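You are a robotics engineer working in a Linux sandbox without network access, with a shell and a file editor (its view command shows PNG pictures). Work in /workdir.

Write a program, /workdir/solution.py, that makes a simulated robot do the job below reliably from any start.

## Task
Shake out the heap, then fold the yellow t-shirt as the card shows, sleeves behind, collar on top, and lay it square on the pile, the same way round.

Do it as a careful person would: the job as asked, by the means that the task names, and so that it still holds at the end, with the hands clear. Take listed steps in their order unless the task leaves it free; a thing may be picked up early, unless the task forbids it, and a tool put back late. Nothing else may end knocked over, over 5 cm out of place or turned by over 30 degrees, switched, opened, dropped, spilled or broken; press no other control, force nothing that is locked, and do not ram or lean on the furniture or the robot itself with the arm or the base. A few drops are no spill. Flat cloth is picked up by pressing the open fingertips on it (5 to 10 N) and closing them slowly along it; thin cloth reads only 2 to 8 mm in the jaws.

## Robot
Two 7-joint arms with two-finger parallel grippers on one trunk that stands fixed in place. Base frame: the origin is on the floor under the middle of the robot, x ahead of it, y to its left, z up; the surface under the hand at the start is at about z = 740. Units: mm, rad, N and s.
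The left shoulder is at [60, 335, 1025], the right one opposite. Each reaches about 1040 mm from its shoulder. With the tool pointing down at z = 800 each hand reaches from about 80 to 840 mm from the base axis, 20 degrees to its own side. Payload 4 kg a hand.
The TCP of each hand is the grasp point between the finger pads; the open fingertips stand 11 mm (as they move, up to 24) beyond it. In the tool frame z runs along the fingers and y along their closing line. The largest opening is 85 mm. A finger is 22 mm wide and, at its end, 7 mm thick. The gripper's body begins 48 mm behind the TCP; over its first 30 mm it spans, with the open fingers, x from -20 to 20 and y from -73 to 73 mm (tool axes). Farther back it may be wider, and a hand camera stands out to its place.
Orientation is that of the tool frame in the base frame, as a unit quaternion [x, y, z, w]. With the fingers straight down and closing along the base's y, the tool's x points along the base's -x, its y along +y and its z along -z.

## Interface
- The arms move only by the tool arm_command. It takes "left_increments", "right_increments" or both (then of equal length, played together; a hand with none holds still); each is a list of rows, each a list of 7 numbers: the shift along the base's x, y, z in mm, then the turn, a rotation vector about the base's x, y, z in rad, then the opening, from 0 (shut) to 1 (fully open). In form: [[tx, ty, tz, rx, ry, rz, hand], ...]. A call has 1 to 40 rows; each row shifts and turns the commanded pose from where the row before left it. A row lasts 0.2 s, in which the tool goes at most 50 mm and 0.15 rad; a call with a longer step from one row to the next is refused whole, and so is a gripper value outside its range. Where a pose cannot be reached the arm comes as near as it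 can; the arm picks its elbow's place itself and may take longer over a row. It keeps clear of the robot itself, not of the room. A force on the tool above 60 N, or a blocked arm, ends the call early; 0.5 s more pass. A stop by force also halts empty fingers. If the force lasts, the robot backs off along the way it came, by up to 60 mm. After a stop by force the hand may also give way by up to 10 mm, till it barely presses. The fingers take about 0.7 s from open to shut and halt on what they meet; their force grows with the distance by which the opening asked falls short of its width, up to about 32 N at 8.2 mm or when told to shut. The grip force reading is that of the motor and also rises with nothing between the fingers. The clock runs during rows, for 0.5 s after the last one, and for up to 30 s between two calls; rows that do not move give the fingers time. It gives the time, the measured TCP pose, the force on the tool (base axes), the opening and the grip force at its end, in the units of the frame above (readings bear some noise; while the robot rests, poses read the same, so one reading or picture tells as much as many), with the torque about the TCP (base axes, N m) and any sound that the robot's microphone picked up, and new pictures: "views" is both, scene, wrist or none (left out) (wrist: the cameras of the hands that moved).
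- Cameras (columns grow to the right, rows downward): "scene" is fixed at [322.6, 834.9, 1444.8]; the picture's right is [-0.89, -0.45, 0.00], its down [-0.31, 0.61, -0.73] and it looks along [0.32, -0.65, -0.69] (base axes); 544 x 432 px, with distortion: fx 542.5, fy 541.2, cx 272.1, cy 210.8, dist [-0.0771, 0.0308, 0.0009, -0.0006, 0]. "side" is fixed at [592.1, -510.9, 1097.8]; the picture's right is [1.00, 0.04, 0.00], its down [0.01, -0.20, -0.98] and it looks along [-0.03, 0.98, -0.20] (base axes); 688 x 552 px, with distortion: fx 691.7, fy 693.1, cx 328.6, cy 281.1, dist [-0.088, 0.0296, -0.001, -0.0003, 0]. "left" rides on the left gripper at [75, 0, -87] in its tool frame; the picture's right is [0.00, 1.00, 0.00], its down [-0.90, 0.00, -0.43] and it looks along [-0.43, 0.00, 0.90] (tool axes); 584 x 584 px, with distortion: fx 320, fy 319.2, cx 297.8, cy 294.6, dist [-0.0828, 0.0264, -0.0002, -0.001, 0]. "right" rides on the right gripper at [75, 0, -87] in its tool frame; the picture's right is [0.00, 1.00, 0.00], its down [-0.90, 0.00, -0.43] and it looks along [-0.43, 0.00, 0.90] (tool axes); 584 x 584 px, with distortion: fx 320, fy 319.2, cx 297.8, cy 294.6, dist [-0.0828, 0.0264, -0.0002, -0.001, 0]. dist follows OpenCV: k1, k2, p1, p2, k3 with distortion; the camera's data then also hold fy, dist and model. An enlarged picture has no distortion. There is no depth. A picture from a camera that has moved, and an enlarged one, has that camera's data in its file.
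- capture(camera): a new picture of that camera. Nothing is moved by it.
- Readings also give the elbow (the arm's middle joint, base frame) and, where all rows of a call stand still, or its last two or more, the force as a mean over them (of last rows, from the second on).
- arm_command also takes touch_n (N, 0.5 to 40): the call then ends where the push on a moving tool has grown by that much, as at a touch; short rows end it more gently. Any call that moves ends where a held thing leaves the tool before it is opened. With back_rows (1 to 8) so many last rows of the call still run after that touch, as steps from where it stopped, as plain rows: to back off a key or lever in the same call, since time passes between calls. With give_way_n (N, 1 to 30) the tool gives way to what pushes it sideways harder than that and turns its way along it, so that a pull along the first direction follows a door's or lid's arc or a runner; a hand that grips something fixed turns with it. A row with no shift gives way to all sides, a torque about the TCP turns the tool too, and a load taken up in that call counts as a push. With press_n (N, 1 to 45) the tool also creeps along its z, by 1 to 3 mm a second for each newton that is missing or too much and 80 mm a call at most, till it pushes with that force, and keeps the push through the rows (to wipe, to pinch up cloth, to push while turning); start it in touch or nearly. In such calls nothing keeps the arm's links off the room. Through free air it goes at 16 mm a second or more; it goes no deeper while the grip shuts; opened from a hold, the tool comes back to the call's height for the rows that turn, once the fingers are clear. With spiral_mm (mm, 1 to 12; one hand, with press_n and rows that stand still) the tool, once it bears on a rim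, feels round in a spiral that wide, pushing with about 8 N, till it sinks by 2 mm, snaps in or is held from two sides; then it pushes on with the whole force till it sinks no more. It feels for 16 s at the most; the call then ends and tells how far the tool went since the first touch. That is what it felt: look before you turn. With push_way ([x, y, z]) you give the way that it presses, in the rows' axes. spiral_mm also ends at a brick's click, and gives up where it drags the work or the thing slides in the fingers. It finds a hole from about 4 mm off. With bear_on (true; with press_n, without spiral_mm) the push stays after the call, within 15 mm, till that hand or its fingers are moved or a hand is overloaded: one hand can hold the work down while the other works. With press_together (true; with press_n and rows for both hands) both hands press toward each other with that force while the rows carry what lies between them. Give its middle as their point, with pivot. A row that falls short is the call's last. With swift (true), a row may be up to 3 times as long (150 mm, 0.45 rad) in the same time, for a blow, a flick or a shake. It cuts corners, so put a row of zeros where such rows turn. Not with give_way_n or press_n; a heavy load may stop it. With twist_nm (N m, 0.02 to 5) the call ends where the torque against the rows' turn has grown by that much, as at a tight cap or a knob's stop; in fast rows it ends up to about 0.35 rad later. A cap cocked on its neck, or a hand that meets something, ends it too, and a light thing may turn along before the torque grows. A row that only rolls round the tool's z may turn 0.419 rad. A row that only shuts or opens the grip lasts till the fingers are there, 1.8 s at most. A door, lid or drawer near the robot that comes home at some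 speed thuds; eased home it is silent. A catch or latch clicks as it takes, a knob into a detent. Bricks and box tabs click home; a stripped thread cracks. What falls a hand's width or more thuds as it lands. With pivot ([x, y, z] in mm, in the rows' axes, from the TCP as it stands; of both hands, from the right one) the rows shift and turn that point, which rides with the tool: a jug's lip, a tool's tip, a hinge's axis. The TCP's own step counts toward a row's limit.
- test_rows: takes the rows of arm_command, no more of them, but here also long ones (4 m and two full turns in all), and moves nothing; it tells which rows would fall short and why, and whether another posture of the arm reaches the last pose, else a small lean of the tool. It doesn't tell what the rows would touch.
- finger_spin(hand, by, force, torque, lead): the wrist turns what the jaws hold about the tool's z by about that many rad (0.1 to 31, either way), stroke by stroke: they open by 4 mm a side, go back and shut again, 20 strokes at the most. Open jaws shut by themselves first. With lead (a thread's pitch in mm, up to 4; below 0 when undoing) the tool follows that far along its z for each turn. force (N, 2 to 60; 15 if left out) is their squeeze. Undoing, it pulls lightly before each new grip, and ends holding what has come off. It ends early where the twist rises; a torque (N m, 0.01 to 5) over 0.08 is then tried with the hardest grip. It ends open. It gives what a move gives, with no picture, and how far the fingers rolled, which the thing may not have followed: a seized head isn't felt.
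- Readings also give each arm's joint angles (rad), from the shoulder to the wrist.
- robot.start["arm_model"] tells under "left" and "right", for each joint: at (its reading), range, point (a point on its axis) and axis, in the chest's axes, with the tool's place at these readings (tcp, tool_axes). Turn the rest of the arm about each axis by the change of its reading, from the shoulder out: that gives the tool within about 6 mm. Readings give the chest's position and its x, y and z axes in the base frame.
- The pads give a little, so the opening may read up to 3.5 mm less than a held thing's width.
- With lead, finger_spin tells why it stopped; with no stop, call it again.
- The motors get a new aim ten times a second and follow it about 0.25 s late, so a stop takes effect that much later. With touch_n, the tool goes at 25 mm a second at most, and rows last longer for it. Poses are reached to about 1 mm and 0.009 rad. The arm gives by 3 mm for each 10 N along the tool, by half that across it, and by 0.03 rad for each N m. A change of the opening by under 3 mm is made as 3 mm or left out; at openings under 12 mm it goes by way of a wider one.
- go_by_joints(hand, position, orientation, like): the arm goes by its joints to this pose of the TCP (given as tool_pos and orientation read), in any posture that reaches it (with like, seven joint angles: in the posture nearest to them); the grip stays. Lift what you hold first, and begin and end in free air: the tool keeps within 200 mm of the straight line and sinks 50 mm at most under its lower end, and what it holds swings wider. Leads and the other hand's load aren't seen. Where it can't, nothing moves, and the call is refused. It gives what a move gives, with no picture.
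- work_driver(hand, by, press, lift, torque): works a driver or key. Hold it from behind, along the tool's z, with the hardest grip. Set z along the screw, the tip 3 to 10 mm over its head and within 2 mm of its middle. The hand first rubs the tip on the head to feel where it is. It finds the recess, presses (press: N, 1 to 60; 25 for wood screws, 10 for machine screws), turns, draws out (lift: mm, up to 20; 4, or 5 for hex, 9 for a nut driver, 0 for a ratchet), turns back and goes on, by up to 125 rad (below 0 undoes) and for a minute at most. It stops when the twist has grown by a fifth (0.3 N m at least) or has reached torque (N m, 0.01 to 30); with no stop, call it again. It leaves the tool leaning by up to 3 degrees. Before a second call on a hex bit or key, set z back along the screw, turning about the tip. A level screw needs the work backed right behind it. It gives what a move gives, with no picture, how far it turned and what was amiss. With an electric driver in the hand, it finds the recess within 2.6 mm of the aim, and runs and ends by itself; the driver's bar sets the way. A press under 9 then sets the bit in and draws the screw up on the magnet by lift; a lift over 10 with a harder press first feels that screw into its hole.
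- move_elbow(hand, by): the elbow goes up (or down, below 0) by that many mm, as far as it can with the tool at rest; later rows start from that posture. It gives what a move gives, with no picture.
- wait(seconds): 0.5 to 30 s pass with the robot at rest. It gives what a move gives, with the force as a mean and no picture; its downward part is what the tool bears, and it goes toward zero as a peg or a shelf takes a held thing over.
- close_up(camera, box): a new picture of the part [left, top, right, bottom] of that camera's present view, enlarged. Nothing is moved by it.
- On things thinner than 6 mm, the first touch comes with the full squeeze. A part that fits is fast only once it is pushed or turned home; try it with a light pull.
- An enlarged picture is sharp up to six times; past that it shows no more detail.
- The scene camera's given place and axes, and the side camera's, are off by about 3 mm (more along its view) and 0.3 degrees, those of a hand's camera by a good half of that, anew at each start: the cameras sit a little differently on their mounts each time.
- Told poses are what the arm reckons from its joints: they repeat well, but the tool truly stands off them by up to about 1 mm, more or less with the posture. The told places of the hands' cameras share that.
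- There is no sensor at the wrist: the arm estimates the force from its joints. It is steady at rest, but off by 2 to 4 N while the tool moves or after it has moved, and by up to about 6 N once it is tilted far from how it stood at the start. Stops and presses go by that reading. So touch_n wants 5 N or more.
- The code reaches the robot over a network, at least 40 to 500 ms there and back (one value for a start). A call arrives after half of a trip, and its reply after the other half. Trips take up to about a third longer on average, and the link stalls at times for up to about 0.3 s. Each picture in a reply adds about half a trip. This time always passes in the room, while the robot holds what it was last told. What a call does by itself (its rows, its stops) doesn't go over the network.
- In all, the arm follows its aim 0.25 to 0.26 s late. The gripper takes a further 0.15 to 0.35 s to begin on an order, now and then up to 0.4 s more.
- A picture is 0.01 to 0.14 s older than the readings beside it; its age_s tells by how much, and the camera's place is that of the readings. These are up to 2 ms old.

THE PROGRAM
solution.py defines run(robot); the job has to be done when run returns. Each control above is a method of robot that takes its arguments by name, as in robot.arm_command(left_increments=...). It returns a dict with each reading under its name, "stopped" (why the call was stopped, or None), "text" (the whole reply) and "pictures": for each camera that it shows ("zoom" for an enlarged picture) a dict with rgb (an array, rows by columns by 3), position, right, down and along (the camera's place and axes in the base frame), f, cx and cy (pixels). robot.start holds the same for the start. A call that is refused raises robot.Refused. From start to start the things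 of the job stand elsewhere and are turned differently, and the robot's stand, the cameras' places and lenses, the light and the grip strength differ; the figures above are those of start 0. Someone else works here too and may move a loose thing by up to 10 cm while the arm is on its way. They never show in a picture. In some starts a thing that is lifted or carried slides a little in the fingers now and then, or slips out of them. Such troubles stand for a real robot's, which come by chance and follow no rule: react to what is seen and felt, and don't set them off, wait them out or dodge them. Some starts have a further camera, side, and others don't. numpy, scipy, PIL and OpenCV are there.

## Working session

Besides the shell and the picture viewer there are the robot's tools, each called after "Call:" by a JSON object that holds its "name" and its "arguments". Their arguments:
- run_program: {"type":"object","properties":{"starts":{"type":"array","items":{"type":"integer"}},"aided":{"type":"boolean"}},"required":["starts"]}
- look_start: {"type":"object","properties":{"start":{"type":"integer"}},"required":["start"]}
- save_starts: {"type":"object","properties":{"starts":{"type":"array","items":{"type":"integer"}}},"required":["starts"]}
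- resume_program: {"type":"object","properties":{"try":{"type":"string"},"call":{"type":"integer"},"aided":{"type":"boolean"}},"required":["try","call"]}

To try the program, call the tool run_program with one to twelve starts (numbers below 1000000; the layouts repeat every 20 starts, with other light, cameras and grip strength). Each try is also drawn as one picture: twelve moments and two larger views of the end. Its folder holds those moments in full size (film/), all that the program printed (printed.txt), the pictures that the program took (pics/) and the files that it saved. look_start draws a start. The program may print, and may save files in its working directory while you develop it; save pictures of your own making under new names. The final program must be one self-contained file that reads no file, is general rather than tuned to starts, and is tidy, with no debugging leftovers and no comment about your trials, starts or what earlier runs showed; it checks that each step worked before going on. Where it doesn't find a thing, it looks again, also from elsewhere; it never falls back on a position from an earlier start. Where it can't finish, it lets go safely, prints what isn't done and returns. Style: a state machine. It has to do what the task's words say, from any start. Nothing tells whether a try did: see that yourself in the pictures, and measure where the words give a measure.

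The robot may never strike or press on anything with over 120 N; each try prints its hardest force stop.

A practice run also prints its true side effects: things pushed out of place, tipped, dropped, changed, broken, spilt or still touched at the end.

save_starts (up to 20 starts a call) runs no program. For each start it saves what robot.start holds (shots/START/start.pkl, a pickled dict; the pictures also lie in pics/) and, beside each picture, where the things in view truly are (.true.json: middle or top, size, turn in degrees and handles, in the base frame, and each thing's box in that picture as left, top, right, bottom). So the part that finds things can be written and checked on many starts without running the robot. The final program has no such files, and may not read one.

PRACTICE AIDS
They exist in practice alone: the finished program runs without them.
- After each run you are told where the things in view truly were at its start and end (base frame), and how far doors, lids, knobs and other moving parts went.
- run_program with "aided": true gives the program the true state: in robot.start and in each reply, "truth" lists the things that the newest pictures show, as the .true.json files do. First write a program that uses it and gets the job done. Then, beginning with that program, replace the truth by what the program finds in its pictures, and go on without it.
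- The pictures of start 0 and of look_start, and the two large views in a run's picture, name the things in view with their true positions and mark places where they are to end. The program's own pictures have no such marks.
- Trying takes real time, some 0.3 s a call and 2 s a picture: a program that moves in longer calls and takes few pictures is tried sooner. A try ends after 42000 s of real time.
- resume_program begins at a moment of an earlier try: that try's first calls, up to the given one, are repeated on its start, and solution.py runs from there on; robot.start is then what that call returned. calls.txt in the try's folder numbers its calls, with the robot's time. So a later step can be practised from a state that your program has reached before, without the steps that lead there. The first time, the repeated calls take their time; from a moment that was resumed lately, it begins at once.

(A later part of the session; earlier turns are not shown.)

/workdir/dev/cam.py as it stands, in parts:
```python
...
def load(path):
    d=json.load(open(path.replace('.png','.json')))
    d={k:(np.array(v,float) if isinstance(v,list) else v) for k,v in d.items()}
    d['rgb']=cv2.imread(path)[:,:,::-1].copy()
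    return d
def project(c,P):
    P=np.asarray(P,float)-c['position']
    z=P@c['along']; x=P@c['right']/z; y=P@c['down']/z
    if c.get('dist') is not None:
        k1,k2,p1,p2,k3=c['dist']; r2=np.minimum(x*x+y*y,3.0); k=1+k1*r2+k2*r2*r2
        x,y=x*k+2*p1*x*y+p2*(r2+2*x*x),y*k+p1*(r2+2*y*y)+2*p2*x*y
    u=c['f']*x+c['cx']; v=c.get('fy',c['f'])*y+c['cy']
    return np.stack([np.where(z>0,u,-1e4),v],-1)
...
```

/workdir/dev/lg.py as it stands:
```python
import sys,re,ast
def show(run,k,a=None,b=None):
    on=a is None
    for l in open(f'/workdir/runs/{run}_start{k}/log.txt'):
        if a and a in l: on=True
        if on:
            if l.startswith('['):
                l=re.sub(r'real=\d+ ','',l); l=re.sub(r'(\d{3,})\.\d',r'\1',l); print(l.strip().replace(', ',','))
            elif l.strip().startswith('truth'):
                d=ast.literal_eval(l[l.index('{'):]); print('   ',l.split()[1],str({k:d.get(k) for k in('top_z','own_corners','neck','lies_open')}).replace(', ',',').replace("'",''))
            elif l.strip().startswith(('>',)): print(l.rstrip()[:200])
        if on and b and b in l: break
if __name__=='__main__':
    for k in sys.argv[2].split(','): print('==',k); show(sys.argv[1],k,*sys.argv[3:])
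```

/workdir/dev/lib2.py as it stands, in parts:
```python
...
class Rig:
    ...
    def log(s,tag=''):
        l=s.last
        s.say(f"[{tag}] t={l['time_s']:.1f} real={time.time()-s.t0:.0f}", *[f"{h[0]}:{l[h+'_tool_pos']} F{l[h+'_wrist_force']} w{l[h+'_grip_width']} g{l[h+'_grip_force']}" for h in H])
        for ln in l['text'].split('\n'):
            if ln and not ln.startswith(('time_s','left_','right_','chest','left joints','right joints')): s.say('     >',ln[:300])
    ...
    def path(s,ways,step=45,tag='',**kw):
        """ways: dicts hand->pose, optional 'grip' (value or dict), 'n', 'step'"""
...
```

View /workdir/out/a.png

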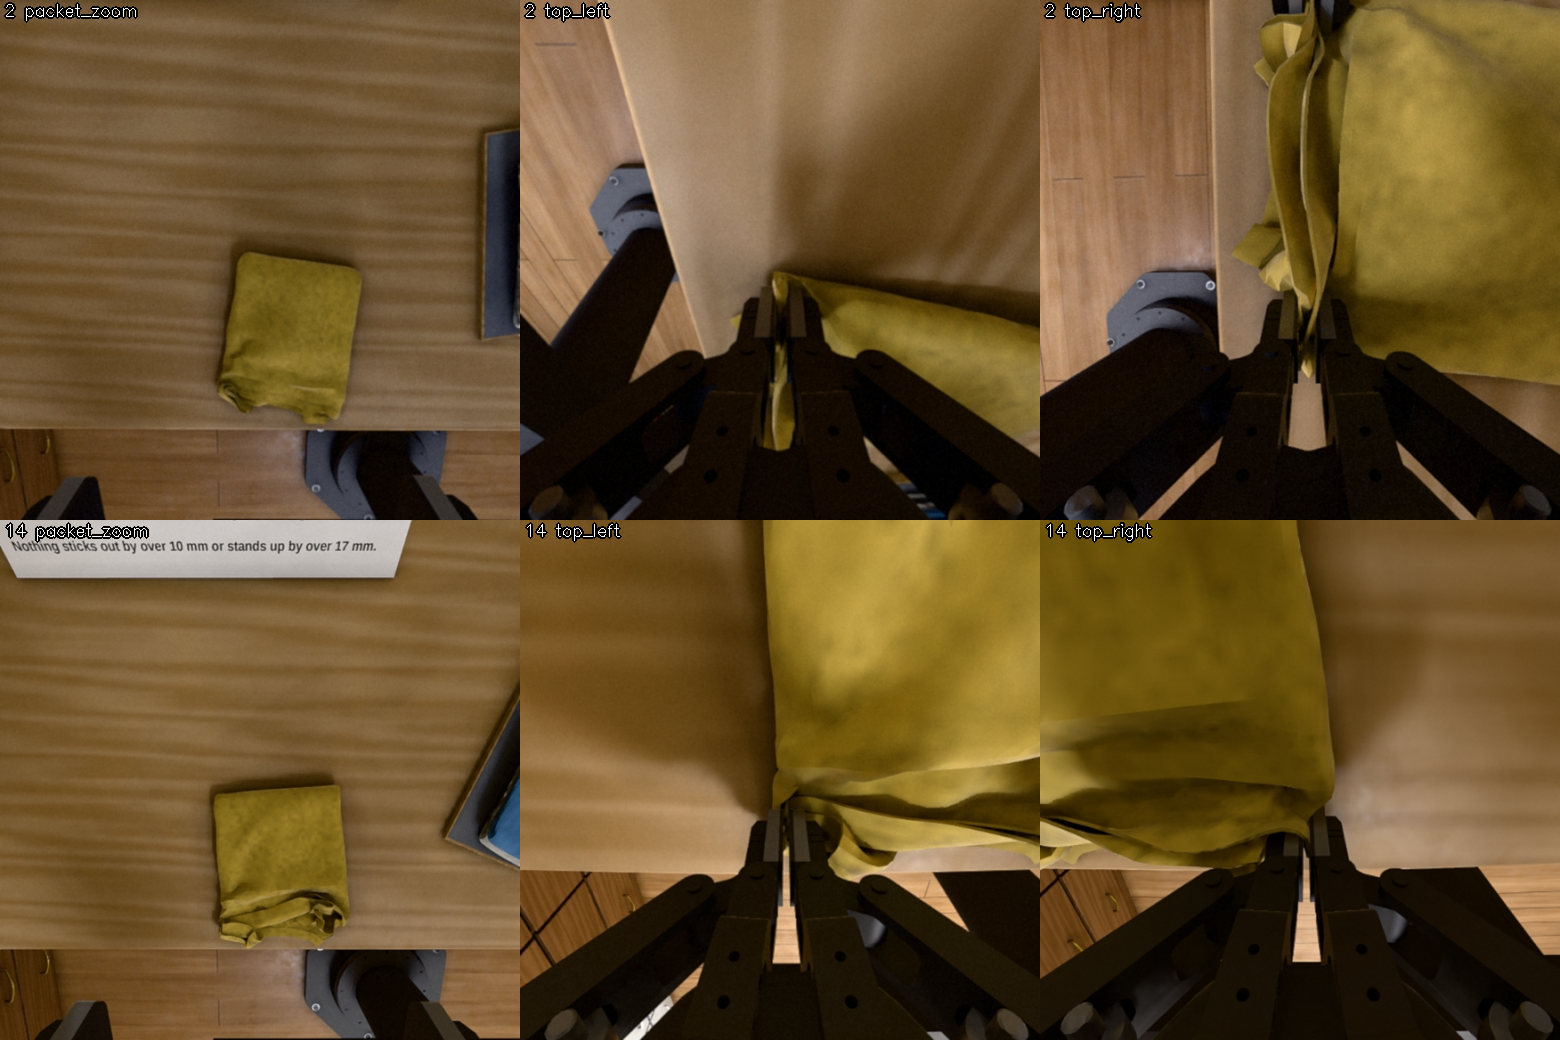

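```bash
cd /workdir && cat dev/cam.py; cat > dev/ov.py <<'E'
import sys,pickle,numpy as np,cv2,os
def proj(p,X):
    d=X-np.array(p['position']); z=d@np.array(p['along']); u=d@np.array(p['right'])/z; v=d@np.array(p['down'])/z
    k=p.get('dist')
    if k is not None and any(k):
        r=u*u+v*v; s=1+k[0]*r+k[1]*r*r; u,v=u*s+2*k[2]*u*v+k[3]*(r+2*u*u),v*s+k[2]*(r+2*v*v)+2*k[3]*u*v
    return np.stack([p['f']*u+p['cx'],p.get('fy',p['f'])*v+p['cy']],-1)
def ortho(p,x0,x1,y0,y1,s=1.0,z=742):
    xs=x1-np.arange(int((x1-x0)*s))/s; ys=y1-np.arange(int((y1-y0)*s))/s
    X=np.stack([*np.meshgrid(xs,ys,indexing='ij'),np.full((len(xs),len(ys)),z)],-1); m=proj(p,X).astype(np.float32)
    return cv2.remap(np.asarray(p['rgb']).astype(np.uint8),m[...,0],m[...,1],cv2.INTER_CUBIC)
def view(f,box=(300,820,80,640),s=.9,z=742,grid=50,gain=True,marks=True):
    p=pickle.load(open(f,'rb')); x0,x1,y0,y1=box; im=ortho(p,*box,s,z)[...,::-1].copy()
    if gain: im=np.clip(im*(215/np.percentile(im[...,1:],98)),0,255).astype(np.uint8)
    px=lambda x,y:(int(round((y1-y)*s)),int(round((x1-x)*s)))
    for x in range(-(-x0//grid)*grid,x1,grid):
        cv2.putText(im,str(x),(0,px(x,0)[1]+4),0,.33,(255,255,255),1)
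        for y in range(-(-y0//grid)*grid,y1,grid): cv2.drawMarker(im,px(x,y),(255,255,255),cv2.MARKER_CROSS,4)
    for y in range(-(-y0//grid)*grid,y1,grid): cv2.putText(im,str(y),(px(0,y)[0]-10,im.shape[0]-3),0,.33,(255,255,255),1)
    t=[t for t in p.get('truth') or [] if 'yellow' in t['name']]
    lab=f.split('/')[-2].split('start')[1]+' '+os.path.basename(f)[:-4].replace('_zoom','')
    if t and marks:
        t=t[0]; lab+=f" top{t['top_z']:.0f}"
        for c in t['own_corners']+[t['neck']]: cv2.circle(im,px(*c[:2]),2,(0,0,255),-1)
    cv2.putText(im,lab,(30,14),0,.5,(0,0,0),3);cv2.putText(im,lab,(30,14),0,.5,(255,255,255),1)
    return im
def grid(ims,cols,out):
    h=max(i.shape[0] for i in ims);w=max(i.shape[1] for i in ims); ims=[np.pad(i,((0,h-i.shape[0]),(0,w-i.shape[1]),(0,0))) for i in ims]
    while len(ims)%cols: ims.append(np.zeros_like(ims[0]))
    cv2.imwrite(out,np.vstack([np.hstack(ims[i:i+cols]) for i in range(0,len(ims),cols)]))
if __name__=='__main__':
    a=sys.argv; run,ks,names,out,cols=a[1:6]; box=tuple(map(int,a[6].split(','))) if len(a)>6 else (300,820,80,640); s=float(a[7]) if len(a)>7 else .9; z=float(a[8]) if len(a)>8 else 742
    fs=[f'/workdir/runs/{run}_start{k}/{n}.pkl' for k in ks.split(',') for n in names.split(',')]
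    grid([view(f,box,s,z) for f in fs if os.path.exists(f)],int(cols),out)
E
python3 dev/ov.py 004 2,14 flat_zoom,side1_zoom,side2_zoom out/a.png 3 320,820,90,620 1.05;  python3 dev/lg.py 004 2 "look flat" "truth packet"
```

```text
import numpy as np, cv2, json
def load(path):
    d=json.load(open(path.replace('.png','.json')))
    d={k:(np.array(v,float) if isinstance(v,list) else v) for k,v in d.items()}
    d['rgb']=cv2.imread(path)[:,:,::-1].copy()
    return d
def project(c,P):
    P=np.asarray(P,float)-c['position']
    z=P@c['along']; x=P@c['right']/z; y=P@c['down']/z
    if c.get('dist') is not None:
        k1,k2,p1,p2,k3=c['dist']; r2=np.minimum(x*x+y*y,3.0); k=1+k1*r2+k2*r2*r2
        x,y=x*k+2*p1*x*y+p2*(r2+2*x*x),y*k+p1*(r2+2*y*y)+2*p2*x*y
    u=c['f']*x+c['cx']; v=c.get('fy',c['f'])*y+c['cy']
    return np.stack([np.where(z>0,u,-1e4),v],-1)
def ray(c,uv):
    uv=np.asarray(uv,float).reshape(-1,1,2)
    K=np.array([[c['f'],0,c['cx']],[0,c.get('fy',c['f']),c['cy']],[0,0,1]])
    n=cv2.undistortPoints(uv,K,np.array(c.get('dist',np.zeros(5)),float)).reshape(-1,2)
    return n[:,:1]*c['right']+n[:,1:]*c['down']+c['along']
def onplane(c,uv,z=740):
    d=ray(c,uv); return c['position']+d*((z-c['position'][2])/d[:,2:])
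def ortho(c,x0=250,x1=1050,y0=-250,y1=1100,res=1.0,z=740,grid=True):
    xs=np.arange(x1,x0,-res); ys=np.arange(y1,y0,-res)
    X,Y=np.meshgrid(xs,ys,indexing='ij')
    uv=project(c,np.stack([X,Y,np.full_like(X,z)],-1)).astype(np.float32)
    im=cv2.remap(c['rgb'][:,:,::-1].copy(),uv[...,0],uv[...,1],cv2.INTER_LINEAR)
    if grid:
        for x in range(int(np.ceil(x0/100))*100,x1,100):
            r=int((x1-x)/res); cv2.line(im,(0,r),(14,r),(255,0,0),1); cv2.putText(im,str(x),(0,r-2),0,0.4,(255,255,0),1)
            for y in range(int(np.ceil(y0/100))*100,y1,100): cv2.drawMarker(im,(int((y1-y)/res),r),(255,0,0),cv2.MARKER_CROSS,6)
        for y in range(int(np.ceil(y0/100))*100,y1,100):
            cv2.putText(im,str(y),(int((y1-y)/res)-10,im.shape[0]-4),0,0.4,(255,255,0),1)
    return im
== 2
[look flat] t=68.9 l:[485,389,1216] F[0.7,2.4,-1.0] w85.2 g0.0 r:[394,-66.6,1065] F[0.2,-2.6,-0.7] w85.2 g0.1
    flat {top_z: 768.0,own_corners: [[793,511,744],[788,195,750],[438,147,751],[489,581,757]],neck: [377,365,742],lies_open: 0.94}
[pinch near] t=73.2 l:[755,206,766] F[-0.8,2.2,3.4] w36.4 g0.7 r:[449,137,764] F[-1.5,-0.4,2.7] w44.0 g0.0
[pinch] t=76.3 l:[757,207,767] F[-0.7,1.4,7.4] w2.8 g40.1 r:[449,137,766] F[-1.5,-0.6,6.9] w2.4 g40.1
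[fold] t=79.5 l:[757,290,770] F[0.9,0.9,1.9] w2.8 g40.2 r:[451,357,775] F[-2.0,-2.7,-1.4] w2.4 g39.8
[release] t=82.2 l:[758,315,864] F[1.0,1.3,0.0] w40.0 g0.1 r:[451,371,880] F[-0.9,-2.3,-3.5] w40.4 g0.1
[look side1] t=86.0 l:[484,388,1215] F[1.1,0.6,-0.1] w85.2 g0.0 r:[395,-64.9,1066] F[-0.3,-1.8,-0.2] w85.2 g0.1
    side1 {top_z: 779.0,own_corners: [[808,496,744],[788,303,768],[450,379,765],[496,578,757]],neck: [378,366,742],lies_open: 0.68}
[pinch near] t=91.1 l:[776,482,766] F[0.1,2.5,4.2] w36.0 g0.0 r:[460,527,763] F[-3.1,-2.6,0.6] w44.4 g0.1
[pinch] t=94.6 l:[777,480,767] F[-0.2,0.0,7.4] w4.0 g40.3 r:[466,528,763] F[-0.8,-1.8,7.2] w3.2 g39.8
[fold] t=97.1 l:[774,400,771] F[0.3,0.2,2.7] w4.0 g39.6 r:[446,344,775] F[0.2,1.1,6.2] w2.8 g40.0
[release] t=101 l:[774,375,866] F[0.3,-0.7,1.3] w40.0 g0.1 r:[444,325,870] F[-1.3,-0.1,-0.7] w40.0 g0.1
[look side2] t=104 l:[485,392,1216] F[1.1,-0.2,1.1] w84.8 g0.0 r:[395,-64.4,1072] F[0.5,-0.3,1.5] w85.2 g0.1
    side2 {top_z: 787.0,own_corners: [[802,385,758],[787,315,765],[445,351,754],[479,373,780]],neck: [377,352,742],lies_open: 0.42}
[pinch near] t=109 l:[779,402,766] F[0.8,2.2,3.5] w44.0 g0.9 r:[769,268,766] F[-2.0,0.1,-1.5] w44.4 g0.0
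[pinch] t=116 l:[780,402,768] F[-1.3,-1.0,7.0] w7.6 g13.8 r:[770,271,765] F[-4.0,0.2,7.2] w4.4 g39.8
[fold] t=119 l:[425,412,784] F[1.7,-0.6,2.0] w7.2 g12.2 r:[420,286,780] F[0.3,0.9,2.3] w4.4 g39.8
[release] t=122 l:[400,413,884] F[0.3,-0.2,-0.3] w44.0 g0.0 r:[393,286,877] F[-0.4,0.1,-0.9] w44.4 g0.0
[look packet] t=125 l:[487,390,1216] F[1.4,1.1,-0.3] w84.8 g0.1 r:[394,-64.7,1068] F[-1.0,-0.1,-1.0] w84.8 g0.1
    packet {top_z: 785.0,own_corners: [[375,398,757],[362,326,748],[448,350,753],[468,372,776]],neck: [383,359,742],lies_open: 0.23}
```

View /workdir/out/a.png

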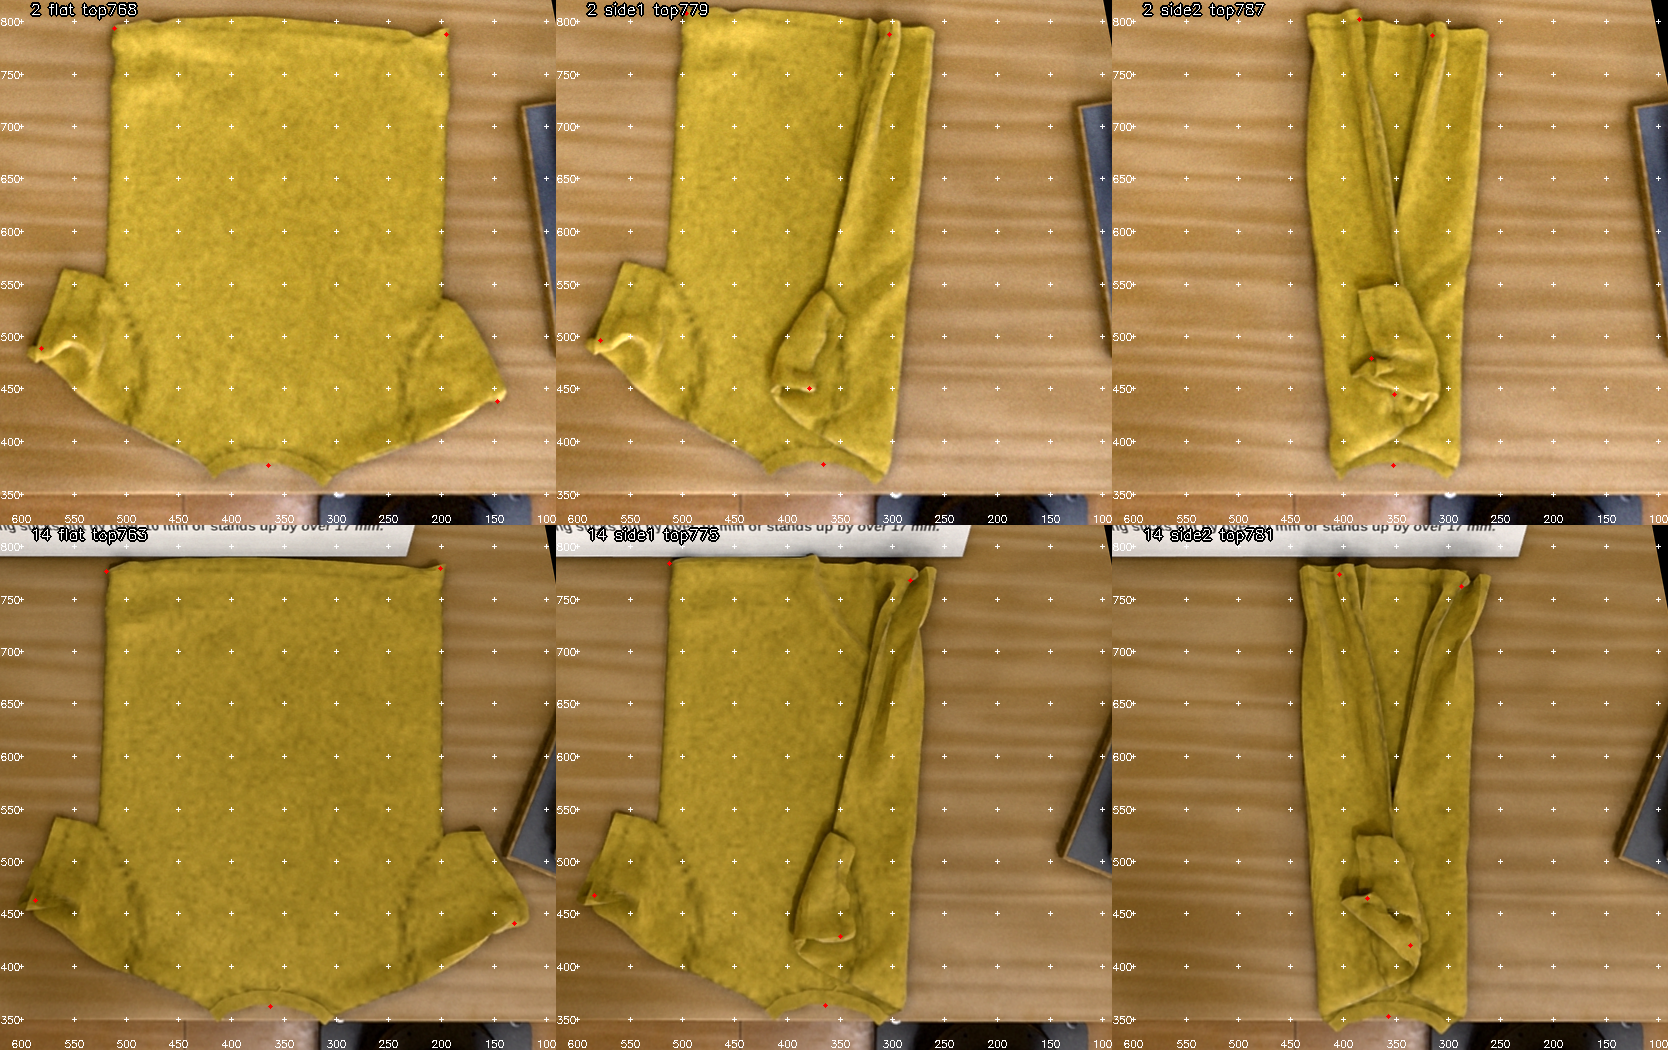

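```bash
cd /workdir && python3 dev/ov.py 004 12 sleeve-1_zoom,side1_zoom,sleeve1_zoom,side2_zoom out/a.png 4 320,820,130,620 .85;  python3 dev/lg.py 004 12 "look flat" "truth side2" | grep -v near; ls runs/004_start2/film; python3 - <<'E'
import pickle,cv2,numpy as np,sys
sys.path.insert(0,'dev'); from ov import *
ims=[]
for k in (2,14):
  for n in ('fold-1_scene','fold1_scene','hem_scene'):
    p=pickle.load(open(f'runs/004_start{k}/{n}.pkl','rb')); c=proj(p,np.array([540,360,780.])).astype(int); im=np.pad(p['rgb'],((200,200),(200,200),(0,0)))[c[1]+110:c[1]+270,c[0]+95:c[0]+305,::-1]
    ims.append(cv2.resize(im,None,fx=2.6,fy=2.6,interpolation=cv2.INTER_CUBIC))
grid(ims,3,'out/b.png')
E
```

```text
== 12
[look flat] t=75.6 l:[485,387,1216] F[-0.6,0.9,0.3] w85.1 g0.1 r:[397,-62.7,1073] F[0.8,-0.6,-1.2] w84.8 g0.1
    flat {top_z: 775.0,own_corners: [[785,535,746],[788,222,752],[432,197,748],[480,601,750]],neck: [374,378,742],lies_open: 0.93}
[pinch] t=83.7 l:[461,154,763] F[0.1,1.3,8.0] w0.0 g22.1 r:[397,-63.2,1073] F[0.0,-0.2,-0.9] w84.8 g0.0
[fold] t=86.2 l:[460,392,775] F[0.7,0.9,-1.0] w0.0 g21.2 r:[397,-63.1,1073] F[-0.5,-0.7,0.3] w84.8 g0.1
[release] t=88.7 l:[461,417,871] F[-0.7,0.5,-0.1] w40.0 g0.1 r:[397,-63.2,1073] F[0.0,-0.4,-0.4] w84.8 g0.2
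[look sleeve-1] t=91.8 l:[486,389,1219] F[0.1,0.3,-0.5] w85.1 g0.1 r:[396,-64.0,1073] F[-0.1,0.0,-0.8] w84.8 g0.0
    sleeve-1 {top_z: 775.0,own_corners: [[785,535,746],[788,222,752],[432,197,748],[480,601,750]],neck: [374,379,742],lies_open: 0.93}
[pinch] t=103 l:[758,236,767] F[-2.5,3.1,7.6] w3.9 g7.4 r:[396,-64.1,1073] F[0.1,-0.1,-0.2] w84.8 g0.1
[fold] t=105 l:[755,316,771] F[-1.7,0.8,1.0] w3.9 g7.1 r:[396,-63.9,1073] F[0.4,-0.1,-0.3] w84.8 g0.1
[release] t=108 l:[755,341,865] F[-1.5,1.0,-0.3] w36.1 g0.1 r:[396,-63.8,1073] F[0.2,-0.2,-0.4] w84.8 g0.1
[look side1] t=111 l:[484,388,1215] F[-0.4,0.6,0.4] w85.1 g0.1 r:[396,-63.9,1073] F[0.7,0.3,-1.0] w84.8 g0.0
    side1 {top_z: 774.0,own_corners: [[805,524,742],[779,300,767],[446,198,748],[487,598,750]],neck: [378,377,742],lies_open: 0.85}
[pinch] t=118 l:[480,584,766] F[1.2,-0.3,6.5] w3.6 g28.8 r:[396,-64.0,1073] F[0.0,-0.6,-0.8] w84.8 g0.1
[fold] t=120 l:[479,349,774] F[-1.3,-1.8,2.6] w3.6 g28.8 r:[396,-63.9,1073] F[0.0,-1.0,-1.1] w84.8 g0.1
[release] t=123 l:[479,323,870] F[-0.2,-2.3,1.6] w40.3 g0.0 r:[396,-63.8,1073] F[0.2,-1.5,-0.9] w84.8 g0.0
[look sleeve1] t=125 l:[485,389,1218] F[-0.3,-0.1,-0.1] w85.1 g0.0 r:[396,-63.7,1073] F[1.4,-1.2,0.4] w84.8 g0.0
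    sleeve1 {top_z: 774.0,own_corners: [[809,466,758],[779,300,767],[446,198,748],[496,340,760]],neck: [379,375,742],lies_open: 0.67}
[pinch] t=136 l:[778,454,769] F[-1.5,2.2,6.9] w3.9 g5.8 r:[396,-63.9,1073] F[0.7,-1.4,-0.3] w84.8 g0.1
[fold] t=138 l:[774,424,772] F[-1.3,-0.7,2.2] w3.6 g4.7 r:[396,-64.0,1073] F[0.4,-0.9,0.0] w84.8 g0.0
[release] t=141 l:[774,398,865] F[-1.8,-0.9,0.5] w35.6 g0.0 r:[396,-63.8,1073] F[0.2,-0.7,-0.1] w84.8 g0.1
[look side2] t=144 l:[484,388,1216] F[0.4,0.0,0.2] w85.1 g0.0 r:[396,-63.8,1073] F[0.5,0.3,-0.6] w84.8 g0.0
    side2 {top_z: 774.0,own_corners: [[808,429,756],[781,302,767],[448,198,748],[497,339,758]],neck: [380,375,742],lies_open: 0.65}
00_0s.png
01_10s.png
02_27s.png
03_40s.png
04_57s.png
05_69s.png
06_86s.png
07_97s.png
08_116s.png
09_126s.png
10_146s.png
11_153s.png
```

View /workdir/out/a.png

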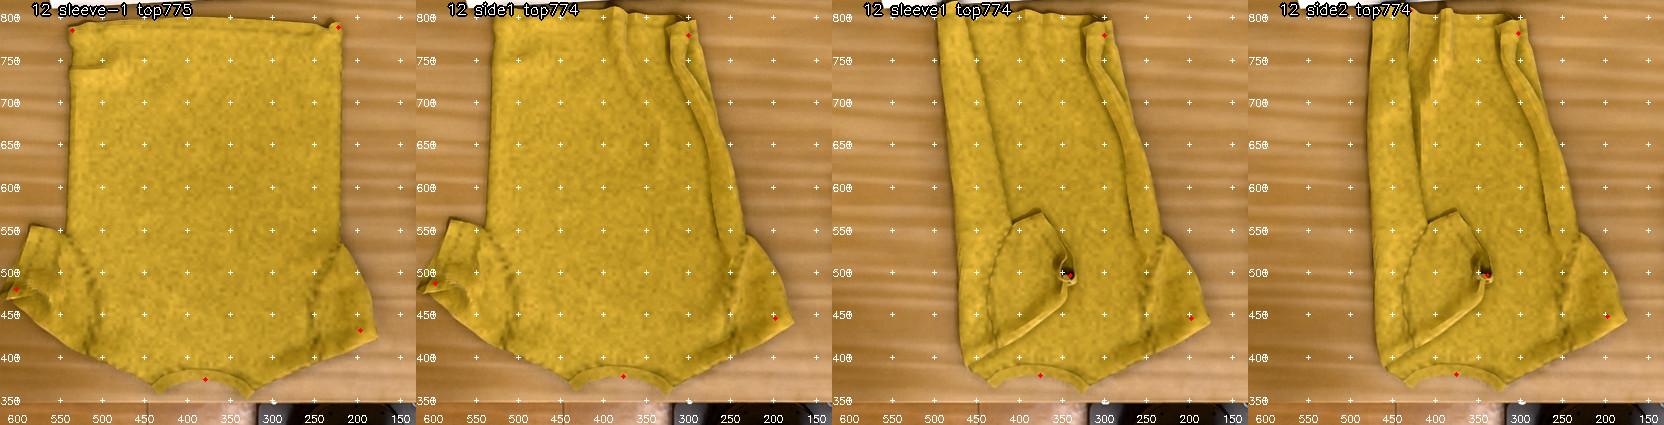

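View /workdir/out/b.png

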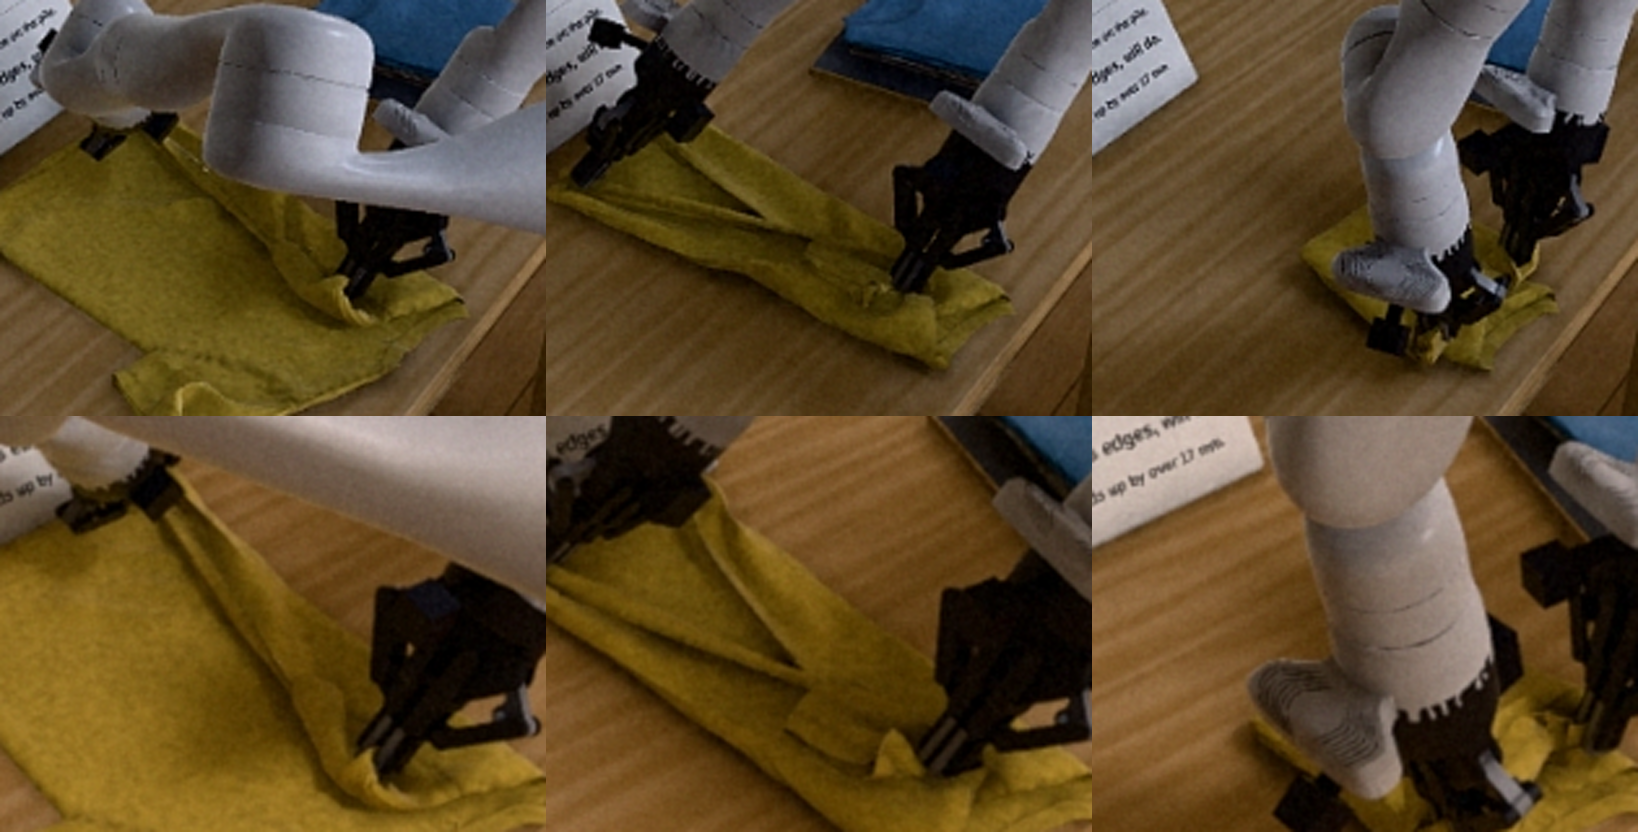

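```bash
cd /workdir && python3 - <<'E'
import pickle,cv2,numpy as np,sys,glob
sys.path.insert(0,'dev'); from ov import *
ims=[]
for k in (0,2,5,6,8,9,10,12,14,15,16,17):
    p=pickle.load(open(f'runs/004_start{k}/s1_wide.pkl','rb'))
    if k==0: print({a:(b if a not in('rgb','truth') else None) for a,b in p.items()})
    o=ortho(p,250,950,-150,850,.5).astype(np.float32)+2
    o=cv2.GaussianBlur(o,(0,0),1)
    a=np.log(o[...,1]/o[...,0]); b=np.log(o[...,2]/o[...,1])
    def at(x,y): r,c=int((950-x)/2),int((850-y)/2); return np.round([np.median(a[r-8:r+8,c-8:c+8]),np.median(b[r-8:r+8,c-8:c+8]),np.median(o[r-8:r+8,c-8:c+8,1])],2).tolist()
    print(k,'table',at(500,700),at(720,150),'yel',at(560,270),'floor',at(290,500))
    if k in(0,6,9): ims+=[o[...,::-1].astype(np.uint8),cv2.cvtColor(np.clip((a+.6)*300,0,255).astype(np.uint8),8),cv2.cvtColor(np.clip((b+2.5)*80,0,255).astype(np.uint8),8)]
grid(ims,3,'out/a.png')
E
```

```text
{'position': array([ 548.8,  380.2, 1314.1]), 'right': array([-0.0015, -1.    ,  0.0023]), 'down': array([-0.955 ,  0.0021,  0.2966]), 'along': array([-0.2966, -0.0018, -0.955 ]), 'f': 320.0, 'cx': 297.8, 'cy': 294.6, 'fy': 319.2, 'dist': array([-0.0828,  0.0264, -0.0002, -0.001 ,  0.    ]), 'model': 'radial', 'age_s': 0.021, 'rgb': None, 'truth': None}
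0 table [-0.2199999988079071, -0.38999998569488525, 171.52999877929688] [-0.20000000298023224, -0.3400000035762787, 182.25999450683594] yel [-0.17000000178813934, -0.8999999761581421, 175.0] floor [-0.30000001192092896, -0.4099999964237213, 107.29000091552734]
2 table [-0.25, -0.41999998688697815, 104.4000015258789] [-0.2199999988079071, -0.3499999940395355, 114.9000015258789] yel [-0.18000000715255737, -1.0099999904632568, 119.1500015258789] floor [-0.30000001192092896, -0.4000000059604645, 97.38999938964844]
5 table [-0.23999999463558197, -0.41999998688697815, 146.08999633789062] [-0.2199999988079071, -0.3700000047683716, 155.10000610351562] yel [-0.1899999976158142, -0.9300000071525574, 156.52999877929688] floor [-0.30000001192092896, -0.4099999964237213, 130.0]
6 table [-0.27000001072883606, -0.6200000047683716, 110.45999908447266] [-0.23999999463558197, -0.5099999904632568, 127.22000122070312] yel [-0.20000000298023224, -1.2300000190734863, 129.99000549316406] floor [-0.33000001311302185, -0.5899999737739563, 99.68000030517578]
8 table [-0.25, -0.4300000071525574, 127.05999755859375] [-0.2199999988079071, -0.3499999940395355, 142.5] yel [-0.18000000715255737, -0.9900000095367432, 144.8000030517578] floor [-0.3100000023841858, -0.4300000071525574, 102.93000030517578]
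9 table [-0.3100000023841858, -0.5400000214576721, 112.9800033569336] [-0.28999999165534973, -0.4699999988079071, 124.77999877929688] yel [-0.23999999463558197, -1.2100000381469727, 129.25] floor [-0.3700000047683716, -0.5199999809265137, 108.9800033569336]
10 table [-0.2800000011920929, -0.4699999988079071, 136.74000549316406] [-0.27000001072883606, -0.4099999964237213, 142.69000244140625] yel [-0.23000000417232513, -1.0, 151.16000366210938] floor [-0.3400000035762787, -0.44999998807907104, 123.22000122070312]
12 table [-0.30000001192092896, -0.5400000214576721, 125.76000213623047] [-0.25999999046325684, -0.41999998688697815, 149.57000732421875] yel [-0.23000000417232513, -1.0399999618530273, 154.75999450683594] floor [-0.3499999940395355, -0.5099999904632568, 123.0]
14 table [-0.25999999046325684, -0.49000000953674316, 117.12999725341797] [-0.23000000417232513, -0.4099999964237213, 132.52000427246094] yel [-0.20000000298023224, -1.0199999809265137, 137.41000366210938] floor [-0.3100000023841858, -0.46000000834465027, 110.5]
15 table [-0.25, -0.5, 102.44999694824219] [-0.23000000417232513, -0.4399999976158142, 110.06999969482422] yel [-0.23000000417232513, -0.4099999964237213, 106.0999984741211] floor [-0.3199999928474426, -0.5, 95.2699966430664]
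16 table [-0.23999999463558197, -0.4099999964237213, 158.6300048828125] [-0.2199999988079071, -0.3499999940395355, 193.64999389648438] yel [-0.18000000715255737, -0.8100000023841858, 189.0500030517578] floor [-0.2800000011920929, -0.3700000047683716, 136.00999450683594]
17 table [-0.3100000023841858, -0.6499999761581421, 110.77999877929688] [-0.28999999165534973, -0.550000011920929, 126.36000061035156] yel [-0.23999999463558197, -1.2899999618530273, 129.67999267578125] floor [-0.3700000047683716, -0.6399999856948853, 94.61000061035156]
```

View /workdir/out/a.png

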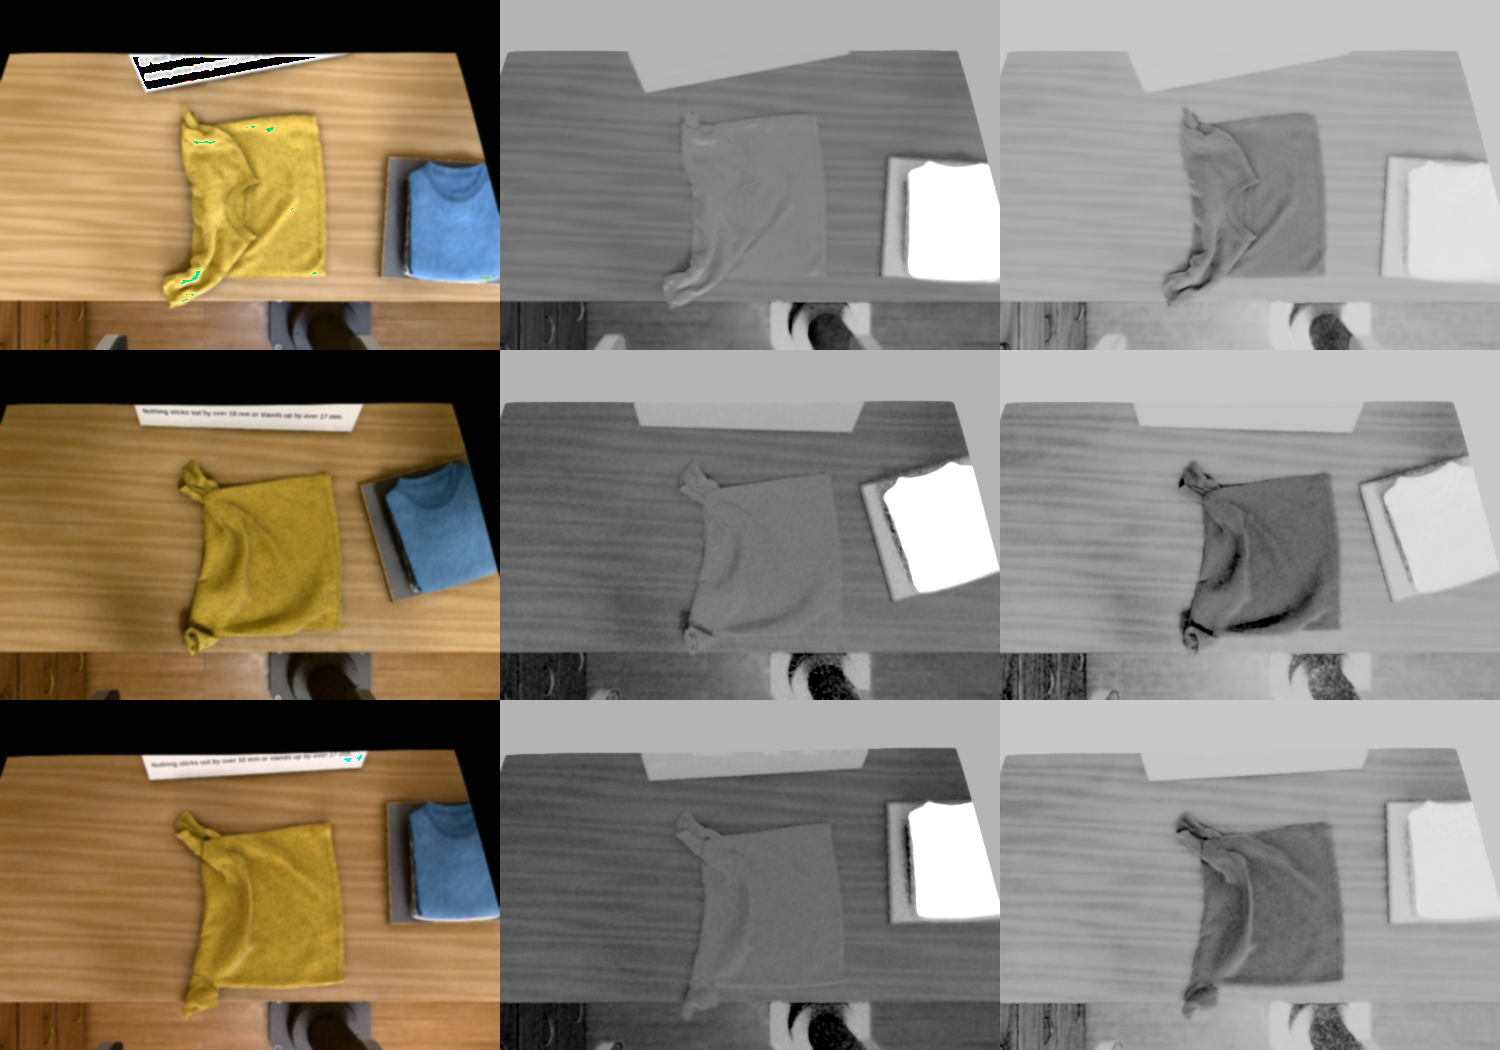

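```bash
cd /workdir && cat > dev/t_seg.py <<'E'
import pickle,cv2,numpy as np,sys,glob
sys.path.insert(0,'/workdir/dev'); from ov import *
def yellow(rgb):
    r,g,b=np.moveaxis(cv2.GaussianBlur(rgb.astype(np.float32),(0,0),1.2),-1,0)
    span=np.maximum(r-b,12); hue=(g-b)/span; sat=span/np.maximum(r,25)
    warm=(r>g)&(g>b)&(sat>.25)&(r>25)
    score=hue+.45*sat
    base=np.percentile(score[warm],35)
    top=np.median(score[warm&(score>base+.15)])
    m=(warm|((g>=r)&(sat>.5)))&(score>(base+top)/2)
    return m,score,base,top
if __name__=='__main__':
  ims=[]
  for k in (0,2,5,6,8,9,10,12,14,15,16,17):
    p=pickle.load(open(f'runs/004_start{k}/{sys.argv[1]}.pkl','rb'))
    o=ortho(p,400,720,270,590,1.2); m,sc,base,top=yellow(o); print(k,round(base,2),round(top,2))
    im=o[...,::-1].copy(); cs,_=cv2.findContours(m.astype(np.uint8),cv2.RETR_LIST,cv2.CHAIN_APPROX_NONE); cv2.drawContours(im,cs,-1,(255,0,0),1)
    t=[t for t in p['truth'] if 'yellow' in t['name']][0]
    for c in t['own_corners']: cv2.circle(im,(int((590-c[1])*1.2),int((720-c[0])*1.2)),3,(0,0,255),-1)
    ims.append(im)
  grid(ims,4,'out/a.png')
E
python3 dev/t_seg.py heap_zoom
```

```text
0 0.81 1.07
2 0.79 1.08
5 0.8 1.09
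6 0.9 1.15
8 0.81 1.09
9 0.85 1.11
10 0.8 1.08
12 0.82 1.07
14 0.83 1.09
15 0.87 1.12
16 0.78 1.07
17 0.89 1.13
```

View /workdir/out/a.png

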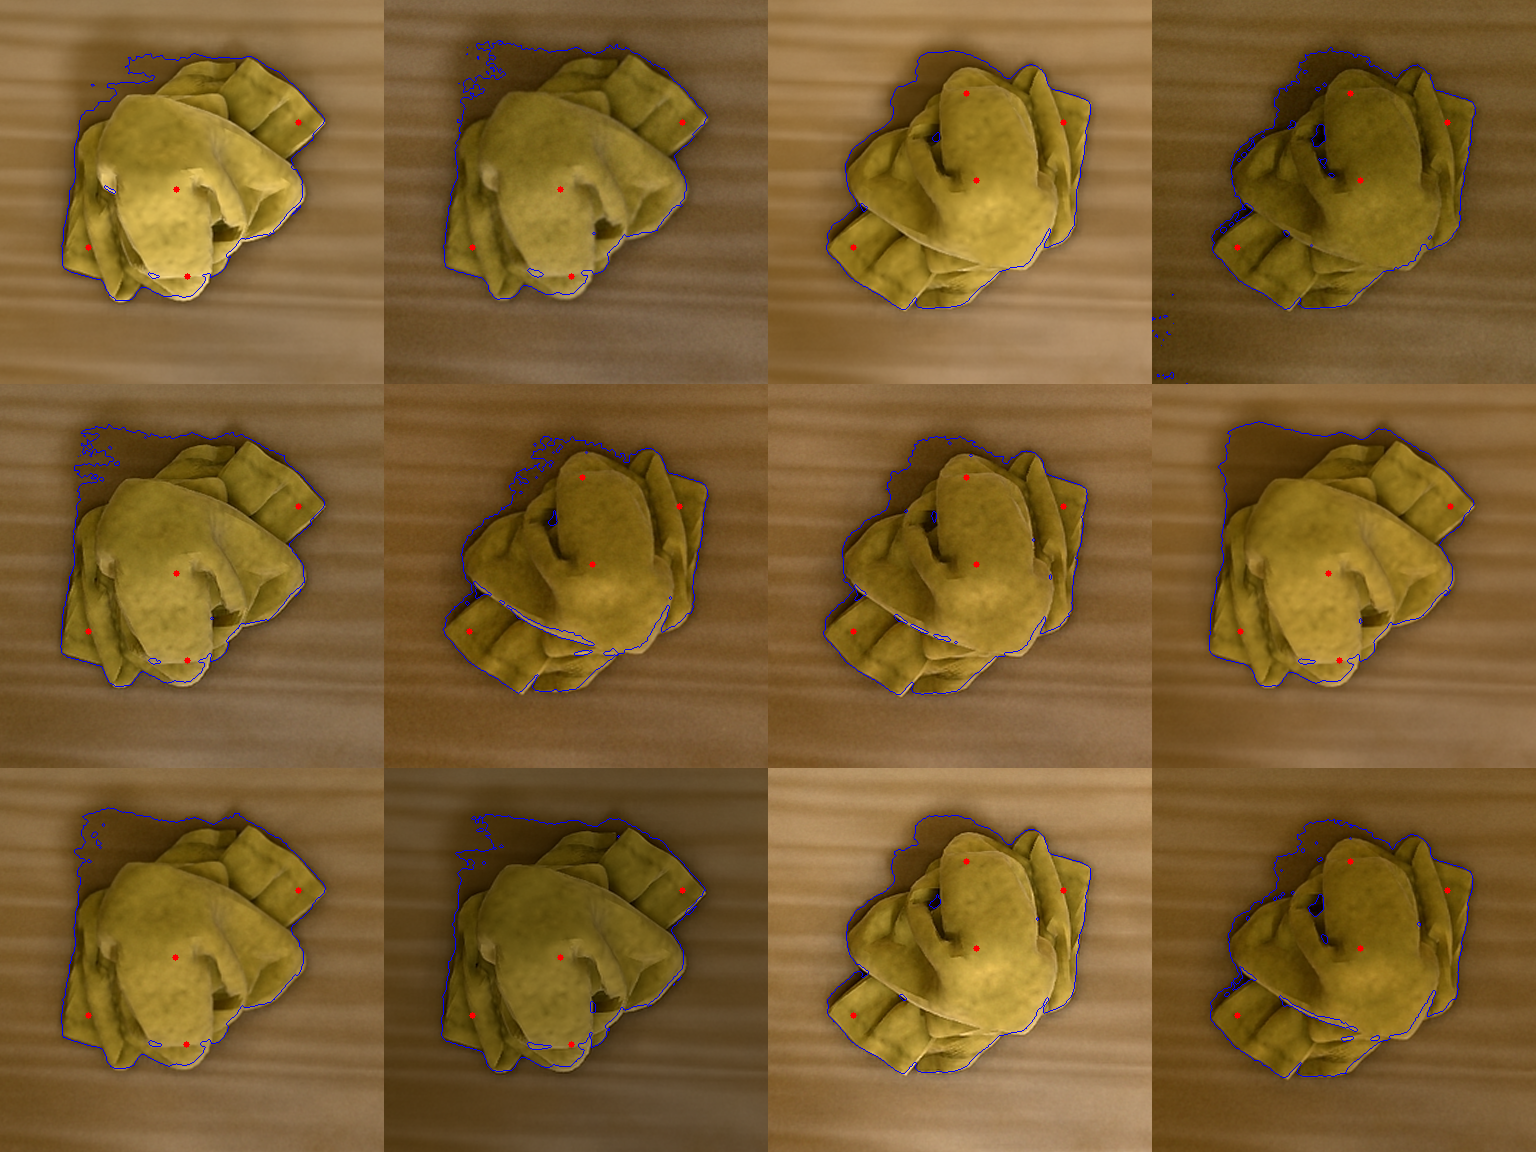

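```bash
cd /workdir && python3 - <<'E'
import pickle,cv2,numpy as np,sys
sys.path.insert(0,'dev'); from ov import *
ims=[]
for k in (0,12,15,8):
    p=pickle.load(open(f'runs/004_start{k}/heap_zoom.pkl','rb'))
    o=ortho(p,400,720,270,590,1.2)
    r,g,b=np.moveaxis(cv2.GaussianBlur(o.astype(np.float32),(0,0),1.2),-1,0)
    hue=(g-b)/np.maximum(r-b,12); sat=(r-b)/r; gr=g/r
    for nm,(y,x) in dict(table=(340,60),table2=(200,350),shadow=(70,120),lit=(200,150),dark=(250,75),sleeve=(100,260),sheen=(277,205)).items():
        print(k,nm,np.round([np.median(a[y-3:y+4,x-3:x+4]) for a in(hue,sat,gr,g)],2),end='; ')
    print()
    ims+=[cv2.cvtColor(np.clip((hue-.45)*600,0,255).astype(np.uint8),8),cv2.cvtColor(np.clip((gr-.65)*900,0,255).astype(np.uint8),8)]
grid(ims,4,'out/a.png')
E
```

```text
0 table [  0.58   0.57   0.76 102.71]; 0 table2 [  0.57   0.46   0.81 122.93]; 0 shadow [ 0.61  0.7   0.73 79.42]; 0 lit [  0.77   0.62   0.85 176.5 ]; 0 dark [  0.77   0.76   0.83 116.52]; 0 sleeve [  0.78   0.76   0.83 119.67]; 0 sheen [  0.72   0.47   0.87 194.47]; 
12 table [ 0.56  0.69  0.7  79.9 ]; 12 table2 [  0.54   0.54   0.75 104.14]; 12 shadow [ 0.61  0.88  0.65 54.68]; 12 lit [  0.72   0.71   0.8  146.5 ]; 12 dark [  0.74   0.81   0.79 106.75]; 12 sleeve [  0.74   0.81   0.79 107.03]; 12 sheen [  0.67   0.59   0.81 141.51]; 
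15 table [ 0.6   0.72  0.71 59.39]; 15 table2 [ 0.58  0.54  0.77 75.51]; 15 shadow [ 0.62  0.88  0.67 42.92]; 15 lit [  0.76   0.73   0.83 108.26]; 15 dark [ 0.78  0.85  0.81 75.6 ]; 15 sleeve [ 0.78  0.85  0.81 75.06]; 15 sheen [  0.73   0.56   0.85 117.37]; 
8 table [ 0.58  0.63  0.74 81.48]; 8 table2 [  0.55   0.47   0.79 101.49]; 8 shadow [ 0.61  0.81  0.69 58.05]; 8 lit [  0.77   0.68   0.84 140.12]; 8 dark [  0.77   0.78   0.82 102.15]; 8 sleeve [  0.78   0.78   0.83 105.77]; 8 sheen [  0.71   0.51   0.85 150.96]; 
```

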